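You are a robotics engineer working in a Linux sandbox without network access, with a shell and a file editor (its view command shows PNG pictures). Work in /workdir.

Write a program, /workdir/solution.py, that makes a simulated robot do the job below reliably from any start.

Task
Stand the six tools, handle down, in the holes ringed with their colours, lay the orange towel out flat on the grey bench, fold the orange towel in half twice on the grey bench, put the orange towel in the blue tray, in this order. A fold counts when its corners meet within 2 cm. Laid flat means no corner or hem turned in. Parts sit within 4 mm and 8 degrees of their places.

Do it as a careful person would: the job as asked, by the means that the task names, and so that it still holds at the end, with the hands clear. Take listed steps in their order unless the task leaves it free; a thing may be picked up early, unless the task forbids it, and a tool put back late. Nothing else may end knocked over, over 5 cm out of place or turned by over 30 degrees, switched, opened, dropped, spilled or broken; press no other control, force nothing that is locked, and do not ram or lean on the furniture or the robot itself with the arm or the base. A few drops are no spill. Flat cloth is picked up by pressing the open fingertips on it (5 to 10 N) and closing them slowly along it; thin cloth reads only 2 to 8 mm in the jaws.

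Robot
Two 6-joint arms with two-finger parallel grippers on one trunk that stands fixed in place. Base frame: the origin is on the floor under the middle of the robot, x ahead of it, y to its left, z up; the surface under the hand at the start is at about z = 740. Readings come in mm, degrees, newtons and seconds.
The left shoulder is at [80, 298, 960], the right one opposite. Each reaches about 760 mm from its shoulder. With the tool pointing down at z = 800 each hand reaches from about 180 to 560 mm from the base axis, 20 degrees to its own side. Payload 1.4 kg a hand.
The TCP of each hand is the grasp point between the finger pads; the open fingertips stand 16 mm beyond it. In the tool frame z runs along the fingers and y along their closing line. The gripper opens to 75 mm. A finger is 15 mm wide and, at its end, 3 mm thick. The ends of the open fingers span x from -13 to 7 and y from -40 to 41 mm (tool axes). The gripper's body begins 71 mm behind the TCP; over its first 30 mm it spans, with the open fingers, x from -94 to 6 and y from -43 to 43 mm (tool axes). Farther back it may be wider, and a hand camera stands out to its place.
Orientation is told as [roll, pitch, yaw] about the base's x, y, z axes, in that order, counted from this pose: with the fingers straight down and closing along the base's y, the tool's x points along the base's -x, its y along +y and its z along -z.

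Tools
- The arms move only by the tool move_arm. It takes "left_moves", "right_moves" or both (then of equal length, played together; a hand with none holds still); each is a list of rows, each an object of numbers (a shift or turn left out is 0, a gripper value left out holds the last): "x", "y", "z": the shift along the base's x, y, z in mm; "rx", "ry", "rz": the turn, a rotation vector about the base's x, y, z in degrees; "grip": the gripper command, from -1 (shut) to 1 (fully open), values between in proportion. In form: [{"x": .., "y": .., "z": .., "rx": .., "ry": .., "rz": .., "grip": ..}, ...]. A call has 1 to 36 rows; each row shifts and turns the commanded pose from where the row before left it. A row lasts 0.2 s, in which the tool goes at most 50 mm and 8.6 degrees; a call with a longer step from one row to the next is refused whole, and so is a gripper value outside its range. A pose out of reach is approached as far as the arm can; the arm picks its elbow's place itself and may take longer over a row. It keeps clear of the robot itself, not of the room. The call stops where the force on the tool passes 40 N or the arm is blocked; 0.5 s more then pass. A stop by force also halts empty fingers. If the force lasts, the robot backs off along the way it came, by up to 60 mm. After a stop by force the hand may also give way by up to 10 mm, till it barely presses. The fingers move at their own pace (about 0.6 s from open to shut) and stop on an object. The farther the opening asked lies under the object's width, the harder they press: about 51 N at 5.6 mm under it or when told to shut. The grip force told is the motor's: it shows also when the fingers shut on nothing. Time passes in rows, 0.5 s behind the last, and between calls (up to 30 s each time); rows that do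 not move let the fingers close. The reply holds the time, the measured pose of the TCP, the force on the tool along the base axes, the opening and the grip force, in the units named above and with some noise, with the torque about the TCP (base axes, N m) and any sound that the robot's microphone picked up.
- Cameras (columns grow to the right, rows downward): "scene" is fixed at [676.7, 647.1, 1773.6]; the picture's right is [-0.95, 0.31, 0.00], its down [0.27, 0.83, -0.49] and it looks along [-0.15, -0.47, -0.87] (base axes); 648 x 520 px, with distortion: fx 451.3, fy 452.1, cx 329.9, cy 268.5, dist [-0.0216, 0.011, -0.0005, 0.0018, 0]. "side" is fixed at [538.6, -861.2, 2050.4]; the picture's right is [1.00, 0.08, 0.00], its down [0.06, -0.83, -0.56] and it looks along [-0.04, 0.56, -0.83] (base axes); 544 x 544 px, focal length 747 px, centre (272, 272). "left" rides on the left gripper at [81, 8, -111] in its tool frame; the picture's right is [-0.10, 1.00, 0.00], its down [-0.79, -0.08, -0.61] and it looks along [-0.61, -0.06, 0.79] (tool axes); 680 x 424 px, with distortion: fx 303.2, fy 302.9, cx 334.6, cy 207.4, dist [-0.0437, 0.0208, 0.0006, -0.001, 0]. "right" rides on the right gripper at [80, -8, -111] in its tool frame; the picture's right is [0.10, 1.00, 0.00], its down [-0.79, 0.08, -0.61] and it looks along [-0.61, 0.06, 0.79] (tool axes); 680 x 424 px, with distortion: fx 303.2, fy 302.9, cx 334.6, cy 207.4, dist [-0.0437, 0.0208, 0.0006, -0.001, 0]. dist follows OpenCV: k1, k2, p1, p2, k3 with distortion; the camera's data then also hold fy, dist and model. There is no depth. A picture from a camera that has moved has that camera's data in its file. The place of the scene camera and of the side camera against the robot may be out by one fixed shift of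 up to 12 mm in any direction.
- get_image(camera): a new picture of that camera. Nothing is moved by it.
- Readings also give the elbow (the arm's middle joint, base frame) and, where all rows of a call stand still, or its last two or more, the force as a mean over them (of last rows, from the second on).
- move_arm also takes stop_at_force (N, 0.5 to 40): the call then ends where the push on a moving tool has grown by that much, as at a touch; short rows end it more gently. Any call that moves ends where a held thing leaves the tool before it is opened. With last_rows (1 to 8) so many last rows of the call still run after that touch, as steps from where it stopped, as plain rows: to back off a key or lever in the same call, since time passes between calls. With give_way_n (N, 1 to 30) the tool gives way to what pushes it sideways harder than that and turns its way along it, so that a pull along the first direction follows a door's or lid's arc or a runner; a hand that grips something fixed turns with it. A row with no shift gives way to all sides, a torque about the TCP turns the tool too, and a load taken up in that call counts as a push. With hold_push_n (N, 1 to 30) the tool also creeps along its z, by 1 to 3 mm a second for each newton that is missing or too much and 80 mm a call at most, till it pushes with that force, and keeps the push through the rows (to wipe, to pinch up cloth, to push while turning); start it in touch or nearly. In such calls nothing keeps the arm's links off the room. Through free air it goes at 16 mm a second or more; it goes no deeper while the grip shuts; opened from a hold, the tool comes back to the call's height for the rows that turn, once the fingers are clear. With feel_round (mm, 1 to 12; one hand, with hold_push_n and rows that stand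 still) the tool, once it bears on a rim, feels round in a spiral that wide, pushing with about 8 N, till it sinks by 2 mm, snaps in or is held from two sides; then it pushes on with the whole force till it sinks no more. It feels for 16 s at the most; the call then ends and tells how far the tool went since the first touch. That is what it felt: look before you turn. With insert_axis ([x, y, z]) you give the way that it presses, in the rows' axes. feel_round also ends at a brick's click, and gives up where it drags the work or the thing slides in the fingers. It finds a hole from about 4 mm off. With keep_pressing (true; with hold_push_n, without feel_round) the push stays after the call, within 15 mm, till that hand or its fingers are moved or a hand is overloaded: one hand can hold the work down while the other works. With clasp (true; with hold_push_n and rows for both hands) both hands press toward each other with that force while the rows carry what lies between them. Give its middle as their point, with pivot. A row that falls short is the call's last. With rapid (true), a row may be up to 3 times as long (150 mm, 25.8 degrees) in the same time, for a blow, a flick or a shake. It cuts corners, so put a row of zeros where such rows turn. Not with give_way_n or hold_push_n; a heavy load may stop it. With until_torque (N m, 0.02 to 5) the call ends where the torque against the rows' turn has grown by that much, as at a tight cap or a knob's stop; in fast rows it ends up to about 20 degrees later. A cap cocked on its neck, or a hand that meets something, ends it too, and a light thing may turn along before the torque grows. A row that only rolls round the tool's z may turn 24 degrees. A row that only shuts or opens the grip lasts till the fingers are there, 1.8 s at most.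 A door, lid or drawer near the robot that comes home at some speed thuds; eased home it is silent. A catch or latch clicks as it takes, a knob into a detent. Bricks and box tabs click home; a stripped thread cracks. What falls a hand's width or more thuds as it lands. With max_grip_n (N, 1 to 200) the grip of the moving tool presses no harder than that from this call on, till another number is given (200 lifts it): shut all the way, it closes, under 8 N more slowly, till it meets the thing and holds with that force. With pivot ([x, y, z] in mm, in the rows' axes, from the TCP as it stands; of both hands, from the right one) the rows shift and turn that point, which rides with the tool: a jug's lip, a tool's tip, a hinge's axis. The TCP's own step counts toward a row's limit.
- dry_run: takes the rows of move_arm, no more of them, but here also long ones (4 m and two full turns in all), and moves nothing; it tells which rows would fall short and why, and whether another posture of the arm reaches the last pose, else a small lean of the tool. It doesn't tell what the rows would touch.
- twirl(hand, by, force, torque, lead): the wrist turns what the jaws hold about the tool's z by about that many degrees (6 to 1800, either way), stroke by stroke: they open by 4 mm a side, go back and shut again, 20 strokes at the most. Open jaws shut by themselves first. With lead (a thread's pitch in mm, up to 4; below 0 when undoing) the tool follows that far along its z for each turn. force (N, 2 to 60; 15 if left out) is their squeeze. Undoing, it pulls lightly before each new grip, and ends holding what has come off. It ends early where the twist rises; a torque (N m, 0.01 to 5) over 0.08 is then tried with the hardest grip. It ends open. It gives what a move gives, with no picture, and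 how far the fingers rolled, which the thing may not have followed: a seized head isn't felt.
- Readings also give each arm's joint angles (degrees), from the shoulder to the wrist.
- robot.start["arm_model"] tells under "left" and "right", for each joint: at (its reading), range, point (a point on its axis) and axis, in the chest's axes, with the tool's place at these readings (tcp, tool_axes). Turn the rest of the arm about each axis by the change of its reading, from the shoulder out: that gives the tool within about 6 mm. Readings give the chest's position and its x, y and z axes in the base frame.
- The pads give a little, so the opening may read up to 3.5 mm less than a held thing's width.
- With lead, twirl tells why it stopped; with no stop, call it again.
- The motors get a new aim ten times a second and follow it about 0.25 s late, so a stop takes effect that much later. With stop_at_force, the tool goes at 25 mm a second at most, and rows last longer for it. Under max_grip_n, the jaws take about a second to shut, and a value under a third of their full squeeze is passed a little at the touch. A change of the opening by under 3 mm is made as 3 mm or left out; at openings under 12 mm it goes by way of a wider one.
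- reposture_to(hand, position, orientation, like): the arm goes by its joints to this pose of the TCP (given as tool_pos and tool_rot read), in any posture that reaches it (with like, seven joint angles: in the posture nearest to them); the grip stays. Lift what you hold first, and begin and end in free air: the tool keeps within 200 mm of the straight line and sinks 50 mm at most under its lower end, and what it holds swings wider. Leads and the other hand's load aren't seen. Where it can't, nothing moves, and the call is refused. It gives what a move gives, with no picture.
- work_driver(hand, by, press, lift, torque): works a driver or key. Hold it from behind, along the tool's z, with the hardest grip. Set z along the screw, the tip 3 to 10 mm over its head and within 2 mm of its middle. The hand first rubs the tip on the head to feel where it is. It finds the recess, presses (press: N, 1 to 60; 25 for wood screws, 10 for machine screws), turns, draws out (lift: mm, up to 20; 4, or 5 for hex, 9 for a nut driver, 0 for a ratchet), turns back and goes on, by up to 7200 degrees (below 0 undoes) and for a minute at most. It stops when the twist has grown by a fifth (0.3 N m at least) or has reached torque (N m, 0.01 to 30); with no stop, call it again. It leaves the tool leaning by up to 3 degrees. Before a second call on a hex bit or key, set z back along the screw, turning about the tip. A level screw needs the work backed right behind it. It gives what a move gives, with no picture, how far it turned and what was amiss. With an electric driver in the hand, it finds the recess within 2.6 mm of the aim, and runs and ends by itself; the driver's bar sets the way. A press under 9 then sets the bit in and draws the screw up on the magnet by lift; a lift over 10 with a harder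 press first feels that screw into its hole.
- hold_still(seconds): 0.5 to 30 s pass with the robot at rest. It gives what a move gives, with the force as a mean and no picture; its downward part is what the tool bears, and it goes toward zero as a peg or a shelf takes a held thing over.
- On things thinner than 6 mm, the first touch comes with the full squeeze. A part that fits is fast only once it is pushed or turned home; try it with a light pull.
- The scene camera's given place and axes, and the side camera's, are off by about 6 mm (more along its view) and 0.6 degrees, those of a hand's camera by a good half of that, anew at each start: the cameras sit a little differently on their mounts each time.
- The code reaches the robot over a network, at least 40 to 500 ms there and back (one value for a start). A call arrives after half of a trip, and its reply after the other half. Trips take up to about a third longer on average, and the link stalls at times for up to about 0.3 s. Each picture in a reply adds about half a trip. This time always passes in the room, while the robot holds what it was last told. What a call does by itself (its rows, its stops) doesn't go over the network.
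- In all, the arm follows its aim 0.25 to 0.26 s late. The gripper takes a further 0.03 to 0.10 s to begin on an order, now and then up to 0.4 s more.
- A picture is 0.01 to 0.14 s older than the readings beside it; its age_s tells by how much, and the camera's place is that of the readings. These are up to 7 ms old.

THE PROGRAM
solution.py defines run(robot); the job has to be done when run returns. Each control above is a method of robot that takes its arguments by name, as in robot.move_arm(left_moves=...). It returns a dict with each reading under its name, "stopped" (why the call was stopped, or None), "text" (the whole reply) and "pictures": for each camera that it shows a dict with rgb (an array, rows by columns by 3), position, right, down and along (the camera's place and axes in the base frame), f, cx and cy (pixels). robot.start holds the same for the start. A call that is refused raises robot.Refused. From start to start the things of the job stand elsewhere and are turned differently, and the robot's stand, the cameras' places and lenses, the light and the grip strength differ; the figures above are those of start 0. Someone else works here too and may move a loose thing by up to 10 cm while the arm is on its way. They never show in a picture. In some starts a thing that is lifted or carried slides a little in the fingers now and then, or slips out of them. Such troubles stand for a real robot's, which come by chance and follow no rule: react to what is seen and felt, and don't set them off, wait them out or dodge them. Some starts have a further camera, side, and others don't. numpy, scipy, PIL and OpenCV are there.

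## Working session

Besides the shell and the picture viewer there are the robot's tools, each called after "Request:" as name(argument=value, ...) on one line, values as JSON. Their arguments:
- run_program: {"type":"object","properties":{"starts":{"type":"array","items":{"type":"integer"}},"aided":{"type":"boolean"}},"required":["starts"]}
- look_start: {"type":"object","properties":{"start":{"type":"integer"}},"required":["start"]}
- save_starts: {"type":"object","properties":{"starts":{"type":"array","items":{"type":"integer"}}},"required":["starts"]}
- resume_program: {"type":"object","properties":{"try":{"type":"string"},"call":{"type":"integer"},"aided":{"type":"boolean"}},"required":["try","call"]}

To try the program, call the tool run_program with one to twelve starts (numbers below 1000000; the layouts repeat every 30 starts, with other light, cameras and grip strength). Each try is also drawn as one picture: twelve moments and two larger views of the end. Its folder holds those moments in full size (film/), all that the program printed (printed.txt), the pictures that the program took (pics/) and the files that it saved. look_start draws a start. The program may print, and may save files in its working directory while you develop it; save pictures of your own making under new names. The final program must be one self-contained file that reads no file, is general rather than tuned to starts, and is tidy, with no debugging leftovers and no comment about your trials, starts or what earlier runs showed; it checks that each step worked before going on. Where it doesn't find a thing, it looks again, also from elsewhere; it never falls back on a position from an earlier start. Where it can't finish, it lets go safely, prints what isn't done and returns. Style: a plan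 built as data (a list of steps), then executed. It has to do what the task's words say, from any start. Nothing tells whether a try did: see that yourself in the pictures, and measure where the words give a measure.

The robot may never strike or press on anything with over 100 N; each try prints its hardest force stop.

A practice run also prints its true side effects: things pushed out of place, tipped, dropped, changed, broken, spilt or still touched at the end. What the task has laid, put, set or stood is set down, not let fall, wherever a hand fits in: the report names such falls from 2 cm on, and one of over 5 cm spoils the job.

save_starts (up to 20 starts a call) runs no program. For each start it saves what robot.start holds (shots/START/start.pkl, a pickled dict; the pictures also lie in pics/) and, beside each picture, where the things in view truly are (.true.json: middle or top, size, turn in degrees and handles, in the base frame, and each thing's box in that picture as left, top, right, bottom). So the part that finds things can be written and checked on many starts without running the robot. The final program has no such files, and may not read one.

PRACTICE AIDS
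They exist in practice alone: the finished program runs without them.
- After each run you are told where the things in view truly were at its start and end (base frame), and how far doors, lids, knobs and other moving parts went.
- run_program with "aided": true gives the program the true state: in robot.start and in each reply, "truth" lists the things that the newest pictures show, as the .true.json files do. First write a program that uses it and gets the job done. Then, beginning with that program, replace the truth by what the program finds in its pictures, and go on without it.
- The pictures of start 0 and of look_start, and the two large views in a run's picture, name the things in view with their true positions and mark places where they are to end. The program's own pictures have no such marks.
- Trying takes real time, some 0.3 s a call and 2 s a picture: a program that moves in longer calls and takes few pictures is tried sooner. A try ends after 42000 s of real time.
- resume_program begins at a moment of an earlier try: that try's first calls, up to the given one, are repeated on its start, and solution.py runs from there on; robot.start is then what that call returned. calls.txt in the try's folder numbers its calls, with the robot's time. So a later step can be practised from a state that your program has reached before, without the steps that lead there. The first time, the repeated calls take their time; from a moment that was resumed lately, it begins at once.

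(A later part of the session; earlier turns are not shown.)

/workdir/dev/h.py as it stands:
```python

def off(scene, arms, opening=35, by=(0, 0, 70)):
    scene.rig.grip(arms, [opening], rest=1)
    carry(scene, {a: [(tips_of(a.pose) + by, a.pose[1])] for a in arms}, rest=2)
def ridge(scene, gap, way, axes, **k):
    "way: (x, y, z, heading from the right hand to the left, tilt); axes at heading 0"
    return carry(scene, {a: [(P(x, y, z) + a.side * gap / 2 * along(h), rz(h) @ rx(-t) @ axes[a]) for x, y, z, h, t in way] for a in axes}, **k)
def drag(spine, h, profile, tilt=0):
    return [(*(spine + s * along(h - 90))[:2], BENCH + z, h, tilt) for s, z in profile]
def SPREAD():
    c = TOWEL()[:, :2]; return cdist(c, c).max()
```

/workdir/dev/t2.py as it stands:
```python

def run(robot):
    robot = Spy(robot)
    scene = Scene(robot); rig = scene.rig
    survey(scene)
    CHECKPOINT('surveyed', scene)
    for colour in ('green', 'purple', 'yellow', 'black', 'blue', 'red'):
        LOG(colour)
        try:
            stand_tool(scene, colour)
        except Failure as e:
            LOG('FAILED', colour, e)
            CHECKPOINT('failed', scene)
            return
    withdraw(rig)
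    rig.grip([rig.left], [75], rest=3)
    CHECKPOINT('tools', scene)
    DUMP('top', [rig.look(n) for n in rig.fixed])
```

View /workdir/dev/m.png

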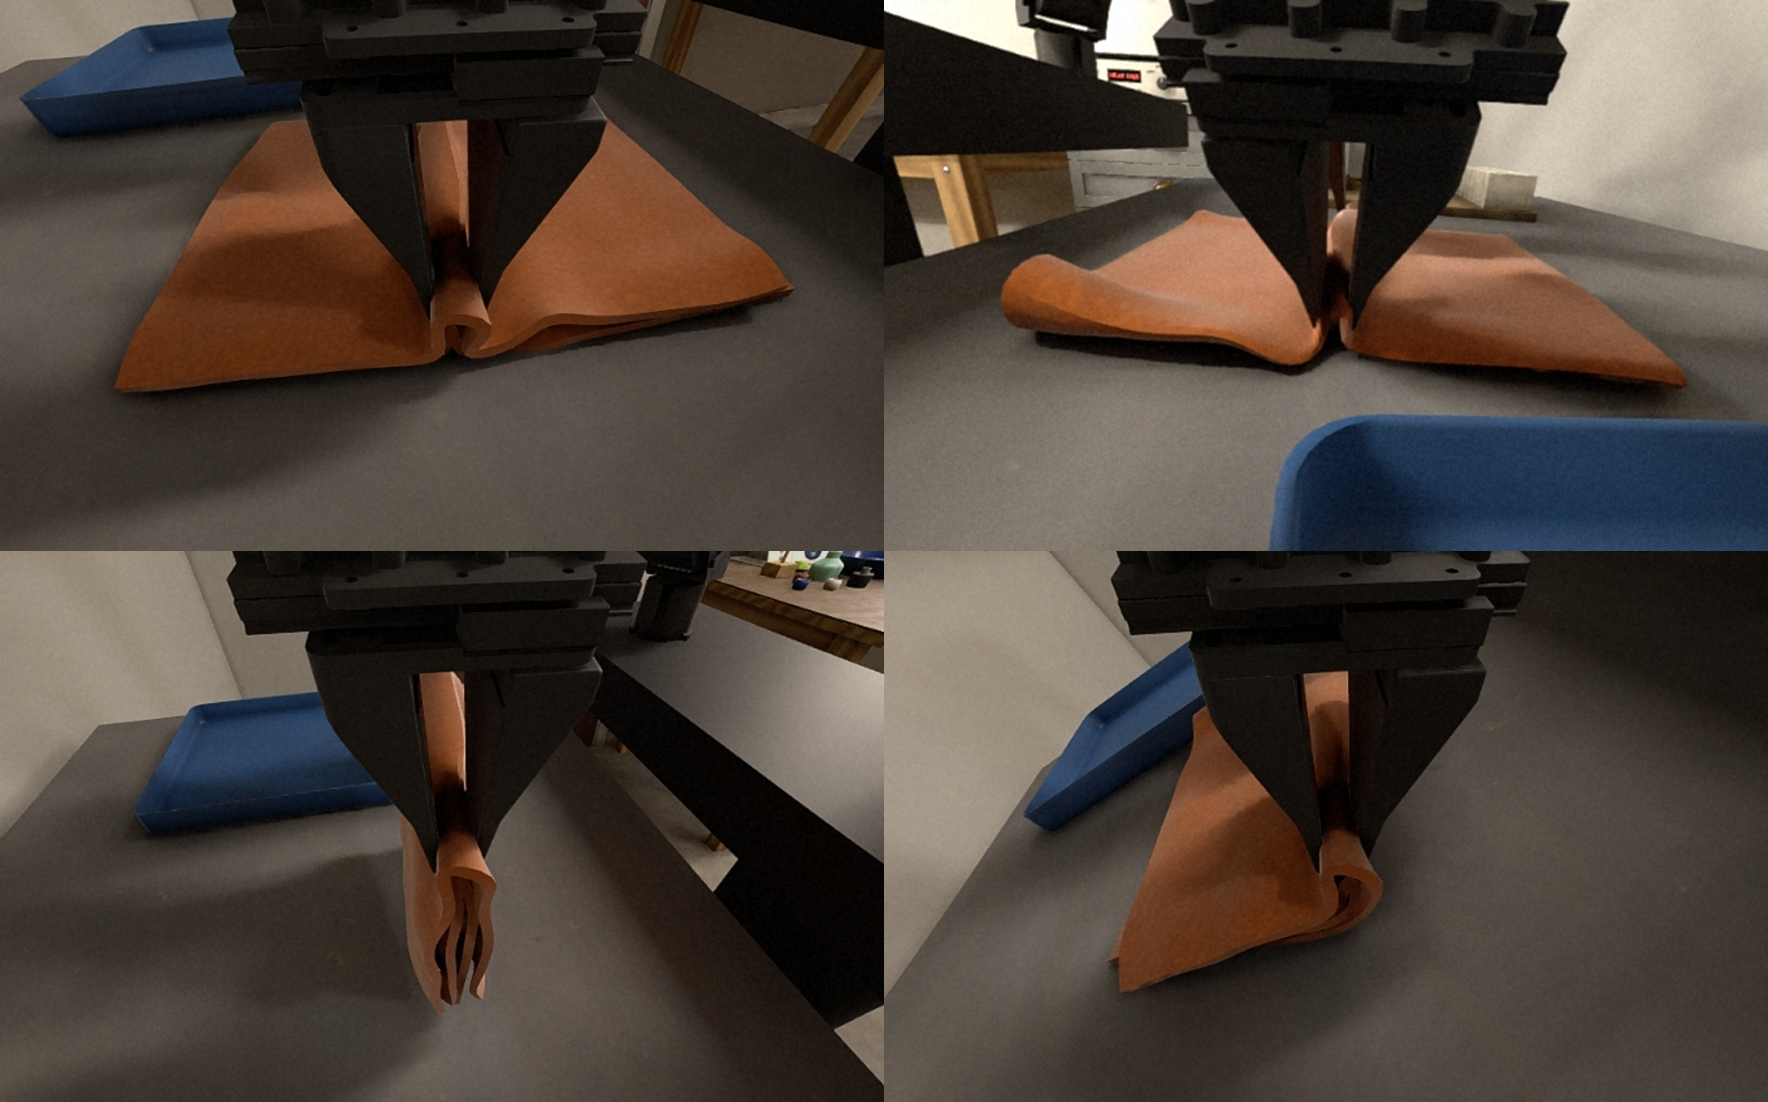

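```bash
cd /workdir/dev; wc -l src/*.py h.py devlib.py t4.py t2.py; cat src/10_geometry.py
```

```text
  148 src/10_geometry.py
  112 src/20_views.py
  206 src/30_board.py
  248 src/40_arms.py
  277 src/50_survey.py
  361 src/60_tools.py
   94 src/65_reach.py
   38 src/70_cloth.py
   11 h.py
   74 devlib.py
   24 t4.py
   18 t2.py
 1611 total
from functools import lru_cache

import cv2
import numpy as np
from scipy.ndimage import gaussian_filter1d
from scipy.optimize import least_squares, linear_sum_assignment
from scipy.spatial.distance import cdist
from scipy.spatial.transform import Rotation

# Lengths are in mm and angles in degrees.

BENCH = 740.0
UP = np.array([0.0, 0.0, 1.0])


class Failure(Exception):
    """A step could not be done."""


# ---------------------------------------------------------------- geometry

def unit(v):
    v = np.asarray(v, float)
    return v / (np.linalg.norm(v, axis=-1, keepdims=True) + 1e-12)


def length(v):
    return np.linalg.norm(v, axis=-1)


def turn(vector):
    return cv2.Rodrigues(np.radians(np.asarray(vector, float)))[0]


def turn_of(R):
    return Rotation.from_matrix(R).as_rotvec(degrees=True)


def rx(a):
    return turn([a, 0, 0])


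def ry(a):
    return turn([0, a, 0])


def rz(a):
    return turn([0, 0, a])


def heading(v):
    return np.degrees(np.arctan2(v[1], v[0]))


def along(a):
    return np.array([np.cos(np.radians(a)), np.sin(np.radians(a)), 0.0])


def wrap(a, period=360.0):
    return (a + period / 2) % period - period / 2


def at_height(p, z):
    return np.array([p[0], p[1], z], float)


def hand_axes(yaw, lean=0.0, roll=0.0):
    """Tool axes with the fingers down, leaning toward the heading yaw and rolled to its left."""
    return rz(yaw) @ rx(roll) @ ry(180 - lean)


def nudged(pose, x):
    """A pose shifted by x[:3] and turned about its own origin by x[3:6]."""
    return pose[0] + x[:3], turn(x[3:6]) @ pose[1]


def chain(a, b):
    """The pose b, given in the frame a, as seen from outside that frame."""
    return a[0] + a[1] @ b[0], a[1] @ b[1]


def undo(pose):
    return -pose[1].T @ pose[0], pose[1].T


def raised(pose, height):
    return pose[0] + height * UP, pose[1]


def swing_onto(a, b):
    """The least turn that takes the direction a to b."""
    return turn(unit(np.cross(a, b)) * np.degrees(np.arctan2(length(np.cross(a, b)), np.dot(a, b))))


# ---------------------------------------------------------------- arm kinematics
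# Joints, counted alike on both sides: swing, shoulder, elbow, wrist pitch, wrist yaw, wrist roll.

SIDES = {'left': 1, 'right': -1}
UPPER_ARM, FOREARM, WRIST_LINK, SHOULDER_OUT, ELBOW_BEND = 264.0, 252.2, 74.0, 20.0, 13.76
WRIST_TO_TCP = np.array([43.97, 0.0, 166.3])


def arm_base(side):
    return np.array([60.0, 300.0 * side, 960.0])


def arm_chain(side, q):
    """Shoulder, elbow, wrist pitch joint, wrist centre, and the tool's axes."""
    pitch = q[1] + q[2] + q[3]
    a = np.radians([90, q[1], q[1] + q[2] - ELBOW_BEND, pitch])
    links = np.array([SHOULDER_OUT, UPPER_ARM, FOREARM, WRIST_LINK])
    points = arm_base(side) + np.outer(np.cumsum(links * np.sin(a)), along(q[0])) + np.outer(np.cumsum(links * np.cos(a)), UP)
    return points, rz(q[0]) @ ry(pitch) @ rx(q[4]) @ rz(q[5])


def forward(side, q):
    points, R = arm_chain(side, q)
    return points[3] + R @ WRIST_TO_TCP, R


def inverse(side, p, R):
    w = p - R @ WRIST_TO_TCP - arm_base(side)
    swing = heading(w)
    M = rz(-swing) @ R
    pitch = np.degrees(np.arctan2(M[0, 2], M[2, 2])) % 360
    yaw = np.degrees(np.arcsin(np.clip(-M[1, 2], -1, 1)))
    roll = np.degrees(np.arctan2(M[1, 0], M[1, 1]))
    out = np.hypot(w[0], w[1]) - SHOULDER_OUT - WRIST_LINK * np.sin(np.radians(pitch))
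    up = w[2] - WRIST_LINK * np.cos(np.radians(pitch))
    bend = np.arccos(np.clip((out ** 2 + up ** 2 - UPPER_ARM ** 2 - FOREARM ** 2) / (2 * UPPER_ARM * FOREARM), -1, 1))
    shoulder = np.degrees(np.arctan2(out, up) - np.arctan2(FOREARM * np.sin(bend), UPPER_ARM + FOREARM * np.cos(bend)))
    elbow = np.degrees(bend) + ELBOW_BEND
    return np.array([swing, shoulder, elbow, pitch - shoulder - elbow, yaw, roll])


def slack(q):
    """Degrees left to the nearest joint limit, or to a nearly stretched elbow."""
    return min(q[1] + 60, 112 - q[1], q[2] - 24, 170 - q[2], 88 - abs(q[3]), 88 - abs(q[4]), 118 - abs(q[5]))


def jacobian(side, q):
    """Shift (mm) and turn (degrees) of the tool for one degree at each joint."""
    points, R = arm_chain(side, q)
    tcp = points[3] + R @ WRIST_TO_TCP
    across = along(q[0] + 90)
    axes = np.array([UP, across, across, across, R @ rz(-q[5])[:, 0], R[:, 2]])
    pivots = np.array([arm_base(side), *points, points[3]])
    return np.vstack([np.radians(np.cross(axes, tcp - pivots)).T, axes.T])
```

```bash
cd /workdir/dev; cat src/20_views.py src/40_arms.py
```

```text
# ---------------------------------------------------------------- pictures

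def camera_pose(picture):
    u, _, v = np.linalg.svd(np.column_stack([picture['right'], picture['down'], picture['along']]))
    return np.array(picture['position'], float), u @ v


def sample(image, uv):
    """Image values at pixel places; whole numbers are the pixels' corners."""
    uv = np.clip(uv, -1e4, 1e4).astype(np.float32) - 0.5
    return cv2.remap(image, uv[..., 0], uv[..., 1], cv2.INTER_LINEAR)


class View:
    """A picture, with the best known pose of its camera."""

    def __init__(self, name, picture, pose):
        self.name, self.rgb, self.pose = name, picture['rgb'], pose
        self.focal = np.array([picture['f'], picture.get('fy', picture['f'])])
        self.centre = np.array([picture['cx'], picture['cy']])
        self.dist = np.array(picture.get('dist', np.zeros(5)), float)
        self.lab = cv2.cvtColor(self.rgb.astype(np.float32) / 255, cv2.COLOR_RGB2Lab)
        self.free = np.ones(self.rgb.shape[:2], np.float32)

    def project(self, points, pose=None):
        C, R = pose or self.pose
        local = (np.asarray(points, float) - C) @ R
        depth = np.maximum(local[..., 2], 1e-3)
        x, y = local[..., 0] / depth, local[..., 1] / depth
        k1, k2, p1, p2, k3 = self.dist
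        r2 = np.minimum(x * x + y * y, 4)
        s = 1 + r2 * (k1 + r2 * (k2 + r2 * k3))
        bent = np.stack([x * s + 2 * p1 * x * y + p2 * (r2 + 2 * x * x), y * s + p1 * (r2 + 2 * y * y) + 2 * p2 * x * y], -1)
        return bent * self.focal + self.centre

    def rays(self, uv):
        uv = np.asarray(uv, float)
        xy = cv2.undistortPoints(((uv - self.centre) / self.focal).reshape(-1, 1, 2), np.eye(3), self.dist).reshape(uv.shape)
        return unit(np.concatenate([xy, np.ones_like(xy[..., :1])], -1)) @ self.pose[1].T

    def on_level(self, uv, z):
        d = self.rays(uv)
        return self.pose[0] + d * (z - self.pose[0][2]) / np.minimum(d[..., 2:], -1e-3)

    def hide(self, parts):
        """Marks what lies behind these convex parts as not to be read."""
        for part in parts:
            if ((part - self.pose[0]) @ self.pose[1][:, 2]).min() > 5:
                cv2.fillConvexPoly(self.free, cv2.convexHull(np.round(np.clip(self.project(part), -4000, 4000)).astype(np.int32)), 0)

    def sees(self, points, pose=None):
        return sample(self.free, self.project(points, pose)[None])[0] > 0.99

    def edges(self, points, tangents, reach, pose=None, signs=None):
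        """Seeks the picture's edge across each model edge; signs give the expected Lab step along the normal."""
        uv = self.project(points, pose)
        tangent = unit(self.project(points + 0.5 * tangents, pose) - uv)
        normal = tangent[:, ::-1] * [1, -1]
        s = np.arange(-reach - 2, reach + 2.01, 0.5)
        lines = uv[:, None] + s[:, None] * normal[:, None]
        profile = sum(sample(self.lab, lines + k * tangent[:, None]) for k in (-1, 0, 1)) / 3
        slope = 2 * gaussian_filter1d(profile, 1.4, axis=1, order=1)
        strength = length(slope * [0.6, 1, 1]) if signs is None else np.einsum('nsc,nc->ns', slope, signs)
        usable = sample(self.free, lines) > 0.99
        usable[:, 3:-3] &= usable[:, :-6] & usable[:, 6:]
        peaks = (strength[:, 1:-1] >= strength[:, :-2]) & (strength[:, 1:-1] >= strength[:, 2:]) & usable[:, 1:-1]
        merit = np.where(peaks, strength[:, 1:-1] * np.exp(-0.5 * (s[1:-1] / reach) ** 2), 0)[:, 3:-3]
        i, k = np.arange(len(uv)), merit.argmax(1) + 4
        a, b, c = strength[i, k - 1], strength[i, k], strength[i, k + 1]
        shift = s[k] + 0.25 * (a - c) / np.minimum(a - 2 * b + c, -1e-6)
        found = (merit.max(1) > 0) & (b > 1.5) & usable[:, len(s) // 2]
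        return uv + shift[:, None] * normal, normal, found


class Plan:
    """A level grid of square cells on which pictures are laid out as seen from above."""

    def __init__(self, low, high, cell):
        self.low, self.cell = np.array(low[:2], float), cell
        self.shape = tuple(np.ceil((np.array(high[:2]) - self.low) / cell).astype(int) + 1)
        self.xy = self.low + cell * np.stack(np.indices(self.shape), -1)

    def lay(self, view, image, z):
        return sample(image, view.project(np.dstack([self.xy, np.full(self.shape, z)])))

    def index(self, points):
        return (np.asarray(points, float)[..., :2] - self.low) / self.cell

    def read(self, grid, points):
        ij = self.index(points)
        return sample(grid.astype(np.float32), ij[..., ::-1].reshape(-1, ij.shape[-2] if ij.ndim > 1 else 1, 2) + 0.5).reshape(ij.shape[:-1])

    def fill(self, polygon):
        grid = np.zeros(self.shape, np.uint8)
        cv2.fillPoly(grid, [np.round(self.index(polygon)[:, ::-1] * 16).astype(np.int32)], 1, shift=4)
        return grid > 0


# Hue, its tolerance, and the least saturation of each colour.
HUES = {'red': (2, 10, 0.45), 'yellow': (47, 8, 0.62), 'green': (135, 40, 0.3), 'blue': (212, 22, 0.35),
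        'purple': (275, 32, 0.28), 'orange': (20, 11, 0.5)}


def colour_mask(view, colour):
    hsv = cv2.cvtColor(cv2.GaussianBlur(view.rgb, (0, 0), 0.7).astype(np.float32) / 255, cv2.COLOR_RGB2HSV)
    if colour == 'black':
        level = np.percentile(hsv[..., 2], 70)
        return (hsv[..., 2] < 0.42 * level) * (hsv[..., 1] * hsv[..., 2] < 0.09) * view.free
    hue, tolerance, saturation = HUES[colour]
    return ((abs(wrap(hsv[..., 0] - hue)) < tolerance) & (hsv[..., 1] > saturation) & (hsv[..., 2] > 0.1)) * view.free


# ---------------------------------------------------------------- arms

FULL_OPENING = 75.0
FINGERTIPS = np.array([[5.8, -39.0, 13.5], [5.8, 39.0, 13.5]])
# How far the command must lead each joint before it moves, upward and downward in angle.
FRICTION = np.array([[0.3, 1.5, 0.85, 1.3, 1.1, 0.85], [-0.3, -1.45, -1.35, -1.3, -1.1, -0.85]])
GEAR_PLAY = np.array([0.25, 0.0, 0.0, 0.0, 0.1, 0.1])
STIFFNESS = np.array([80.0, 80.0, 80.0, 10.0, 10.0, 10.0])  # N m for one radian
WRIST_LEAD = np.array([0.0, 0.0, 0.0, 0.6, 0.6, 0.6])  # rows by which the slow wrist is led
# Spread of an arm's errors: six joint offsets, the camera's shift and turn, the wrist's sag.
ARM_ERROR_SPREAD = np.array([1.0, 1.0, 1.2, 2.0, 2.0, 2.0, 3.5, 3.5, 3.5, 0.35, 0.35, 0.35, 0.4])

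# Cuts through a finger: tool z, the x of its slanting edge, its thickness.
FINGER_CUTS = ((16, -7, 3), (-10, -29, 9), (-32, -49, 15), (-42, -65, 19), (-55, -95, 24), (-70, -97, 27))


def box_corners(low, high):
    return np.array([[x, y, z] for x in (low[0], high[0]) for y in (low[1], high[1]) for z in (low[2], high[2])], float)


def gripper_parts(opening):
    """Convex parts of the hand, each by its corners in the tool's frame."""
    parts = [box_corners((-94, -43, -101), (6, 43, -71)), box_corners((-80, -35, -200), (-8, 35, -101)), box_corners((72, -20, -134), (96, 20, -109))]
    for side in (-1, 1):
        cuts = [[(x, side * (opening / 2 + y), z) for x in (7, edge) for y in (0, thickness)] for z, edge, thickness in FINGER_CUTS]
        parts += [np.array(a + b, float) for a, b in zip(cuts, cuts[1:])]
    return parts


@lru_cache(maxsize=None)
def gripper_points(opening, count=5):
    """Points all over the hand, in the tool's frame."""
    pairs = [(a, b) for part in gripper_parts(opening) for k, a in enumerate(part) for b in part[k + 1:]]
    return np.unique(np.round([a + s * (b - a) for a, b in pairs for s in np.linspace(0, 1, count)]), axis=0)


def body_of(side, pose, opening):
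    """Centres and radii of balls that cover the hand and its arm."""
    q = inverse(side, *pose)
    (shoulder, elbow, pitch, wrist), _ = arm_chain(side, q)
    crook = elbow + rz(q[0]) @ ry(q[1] + q[2]) @ [-60, 0, 0]
    motor = wrist + rz(q[0]) @ ry(q[1:4].sum()) @ [-66, 0, 0]
    links = [(shoulder + elbow) / 2, elbow, *np.linspace(crook, pitch, 5), wrist, motor]
    hand = pose[0] + gripper_points(5 * round(opening / 5), 3) @ pose[1].T
    return np.vstack([links, hand]), np.append([35, 45, 40, 36, 36, 38, 50, 42, 46], np.zeros(len(hand)))


class Arm:
    """One arm: what it reads, what it was told, and its calibration."""

    def __init__(self, name, start):
        self.name, self.side = name, SIDES[name]
        self.errors = np.zeros(len(ARM_ERROR_SPREAD))
        self.q, self.way = None, np.zeros(6)
        self.read(start)
        self.aim = self.q.copy()
        p, R = forward(self.side, self.q)
        C, axes = camera_pose(start['pictures'][name])
        self.given_mount = R.T @ (C - p), R.T @ axes

    def read(self, reply):
        R = Rotation.from_euler('xyz', reply[self.name + '_tool_rot'], degrees=True).as_matrix() @ hand_axes(0)
        self.note(inverse(self.side, np.array(reply[self.name + '_tool_pos']), R))
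        self.width = reply[self.name + '_gripper_width']
        self.force = np.array(reply.get(self.name + '_mean force', reply[self.name + '_ft_force']))

    def read_picture(self, picture):
        C, axes = camera_pose(picture)
        R = axes @ self.given_mount[1].T
        self.note(inverse(self.side, C - R @ self.given_mount[0], R))

    def note(self, q):
        if self.q is not None:
            self.way = np.clip(self.way + (q - self.q) / np.maximum(GEAR_PLAY, 0.2), -1, 1)
        self.q = q

    def true_joints(self, q, way=0.0, errors=None):
        errors = self.errors if errors is None else errors
        reach = UPPER_ARM * np.sin(np.radians(q[1])) + FOREARM * np.sin(np.radians(q[1] + q[2] - ELBOW_BEND))
        sag = np.array([0, 0.0013 * (reach - 300), 0, (0.9 + errors[12]) * np.sin(np.radians(q[1:4].sum())), 0, 0])
        return q + errors[:6] + sag - GEAR_PLAY * way

    def joints_for(self, pose):
        q = inverse(self.side, *pose)
        return 2 * q - self.true_joints(q)

    def slack(self, pose):
        q = self.joints_for(pose)
        return slack(q) if q[2] > ELBOW_BEND + 3 else q[2] - 24 - length(forward(self.side, self.true_joints(q))[0] - pose[0]) / 3

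    @property
    def pose(self):
        return forward(self.side, self.true_joints(self.q, self.way))

    def mount(self, errors=None):
        return nudged(self.given_mount, (self.errors if errors is None else errors)[6:12])

    def camera(self, pose=None, errors=None):
        (p, R), (C, axes) = pose or self.pose, self.mount(errors)
        return p + R @ C, R @ axes

    def tool_for(self, camera):
        C, axes = self.mount()
        R = camera[1] @ axes.T
        return camera[0] - R @ C, R

    def hide_gripper(self, view):
        """Marks the fingers and the gripper's body as not to be read in this hand's picture."""
        half = self.width / 2
        parts = [[(x, y, z) for x, z in ((9, -69), (-90, -69), (9, -90)) for y in (-60, 60)]]
        for s in (-1, 1):
            parts.append([(x, s * (half + y), z) for x, z, thick in ((8, 17, 4), (-5, 17, 4), (8, -8, 7), (-22, -8, 7)) for y in (-0.5, thick)])
            parts.append([(x, s * (half + y), z) for x, z, thick in ((8, -8, 7), (-22, -8, 7), (9, -50, 19), (9, -70, 21), (-72, -70, 21))
                          for y in (-0.5, thick)])
        for part in parts:
            hull = cv2.convexHull(np.round(view.project(part, self.mount())).astype(np.int32))
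            cv2.fillConvexPoly(view.free, hull, 0)
        view.free = cv2.erode(view.free, np.ones((3, 3)))

    def lean_for(self, q, force):
        """How far the command must lie beyond the joints for the tool to push with this force."""
        return np.degrees(np.degrees(jacobian(self.side, q)[:3].T @ force / 1000) / STIFFNESS)

    def aims(self, track):
        """Commands, one for each row, that take the joints along a track in spite of their friction."""
        where, lead, out = self.q.copy(), np.clip(self.aim - self.q, FRICTION[1], FRICTION[0]), []
        for k, q in enumerate(track):
            step = q - where
            moves = abs(step) > 0.12
            lead = np.where(moves, np.where(step > 0, FRICTION[0], FRICTION[1]), lead)
            where = np.where(moves, q, where)
            out.append(where + lead + WRIST_LEAD * (track[min(k + 1, len(track) - 1)] - q))
        return out


def pose_between(a, b, share):
    return a[0] + share * (b[0] - a[0]), turn(share * turn_of(b[1] @ a[1].T)) @ a[1]


class Rig:
    """Both arms and all cameras."""

    def __init__(self, robot):
        self.robot = robot
        self.arms = {name: Arm(name, robot.start) for name in SIDES}
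        self.left, self.right = self.arms['left'], self.arms['right']
        self.fixed = {name: camera_pose(p) for name, p in robot.start['pictures'].items() if name not in SIDES}
        self.stopped = None

    def other(self, arm):
        return self.right if arm is self.left else self.left

    def look(self, name):
        picture = self.robot.get_image(camera=name)['pictures'][name]
        if name in self.fixed:
            return View(name, picture, self.fixed[name])
        arm = self.arms[name]
        arm.read_picture(picture)
        view = View(name, picture, arm.camera())
        view.joints = arm.q, arm.way
        arm.hide_gripper(view)
        return view

    def play(self, aims, grips=None, rest=0, **options):
        """Sends joint commands, a list for each arm, as rows; grips lists an opening (mm) or None for each of them."""
        grips = grips or {}
        rows = {arm: [] for arm in aims}
        last = {arm: forward(arm.side, arm.aim) for arm in aims}
        for k in range(len(next(iter(aims.values())))):
            poses = {arm: forward(arm.side, aims[arm][k]) for arm in aims}
            steps = {arm: np.append(poses[arm][0] - last[arm][0], turn_of(poses[arm][1] @ last[arm][1].T)) for arm in aims}
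            parts = 1 + int(max(max(length(s[:3]) / 49, length(s[3:]) / 8.5) for s in steps.values()))
            for arm in aims:
                row = dict(zip(('x', 'y', 'z', 'rx', 'ry', 'rz'), (steps[arm] / parts).tolist()))
                if arm in grips and grips[arm][k] is not None:
                    row['grip'] = float(np.clip(2 * grips[arm][k] / FULL_OPENING - 1, -1, 1))
                rows[arm] += [row] * parts
            last = poses
        count = len(next(iter(rows.values()))) + rest
        for first in range(0, count, 36):
            reply = self.robot.move_arm(**{arm.name + '_moves': (rows[arm] + [{}] * rest)[first:first + 36] for arm in aims}, **options)
            self.take(reply)
            if self.stopped:
                break
        for arm in aims:
            arm.aim = arm.q.copy() if self.stopped else aims[arm][-1]
        return not self.stopped

    def take(self, reply):
        self.stopped = reply['stopped']
        for arm in self.arms.values():
            arm.read(reply)

    def tracks(self, paths, speed, straight=True):
        """Joint tracks, row by row, through the waypoints of each arm; all arms pass their waypoints together."""
        last = {arm: arm.pose for arm in paths}
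        tracks = {arm: [] for arm in paths}
        for k in range(len(next(iter(paths.values())))):
            ends = {arm: (arm.joints_for(last[arm]), arm.joints_for(paths[arm][k])) for arm in paths}
            need = max(max(length(paths[arm][k][0] - last[arm][0]) / (0.2 * speed), length(turn_of(paths[arm][k][1] @ last[arm][1].T)) / 6.5,
                           abs(ends[arm][1] - ends[arm][0]).max() / 7) for arm in paths)
            shares = np.linspace(0, 1, int(np.ceil(need + 1e-6)) + 1)[1:]
            for arm in paths:
                a, b = ends[arm]
                tracks[arm] += [arm.joints_for(pose_between(last[arm], paths[arm][k], s)) if straight else a + s * (b - a) for s in shares]
                last[arm] = paths[arm][k]
        return tracks

    def move(self, paths, speed=160.0, straight=True, openings=None, rest=1, push=None):
        """Moves the arms through their waypoints, setting the openings at the outset and pushing as told all along."""
        aims = {}
        for arm, track in self.tracks(paths, speed, straight).items():
            track = [np.clip(q, [-170, -80, 20, -86, -86, -116], [170, 115, 172, 86, 86, 116]) for q in track]
            aims[arm] = [a + (0 if push is None else arm.lean_for(q, push)) for a, q in zip(arm.aims(track), track)]
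        grips = {arm: [opening] * len(aims[arm]) for arm, opening in (openings or {}).items()}
        return self.play(aims, grips, rest)

    def grip(self, arms, openings, rest=0, **options):
        """Takes the fingers through a list of openings, one for each row, with the arms at rest."""
        return self.play({arm: [arm.aim] * len(openings) for arm in arms}, {arm: openings for arm in arms}, rest, **options)

    def settle(self, goals, tolerance=1.5, point=np.zeros(3), weights=(1, 1, 1), tries=5, swing=True):
        """Works the joints free of their friction until a point of each tool is at its goal; tells the largest miss."""
        for attempt in range(tries + 1):
            aims, worst = {}, 0.0
            for arm, goal in goals.items():
                p, R = arm.pose
                miss = np.append((goal[0] + goal[1] @ point - p - R @ point) * weights, turn_of(goal[1] @ R.T))
                worst = max(worst, length(miss[:3]))
                if length(miss[:3]) < tolerance and length(miss[3:]) < 1.5 + tolerance / 2:
                    continue
                J = jacobian(arm.side, arm.q)
                J[:3] = (J[:3] + np.radians(np.cross(J[3:].T, R @ point)).T) * np.array(weights)[:, None]
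                free, scale = np.array([swing] + [True] * 5), np.array([1, 1, 1, 0.6, 0.6, 0.6])
                for _ in range(2):
                    A = J * scale[:, None] * free
                    step = np.linalg.solve(A.T @ A + np.diag([0.6, 0.6, 0.6, 0.05, 0.05, 0.02]), A.T @ (miss * scale))
                    free = abs(step) > [0.12, 0.15, 0.15, 0.05, 0.05, 0.3]
                lead = arm.aim - arm.q
                needed = np.where(step > 0, FRICTION[0], FRICTION[1]) * 0.9
                needed = np.where(lead / needed > 0.75, lead, needed)
                aims[arm] = [arm.q + np.where(free, step + needed, 0.6 * lead)]
            if not aims or attempt == tries:
                break
            self.play(aims, rest=2)
        return worst
```

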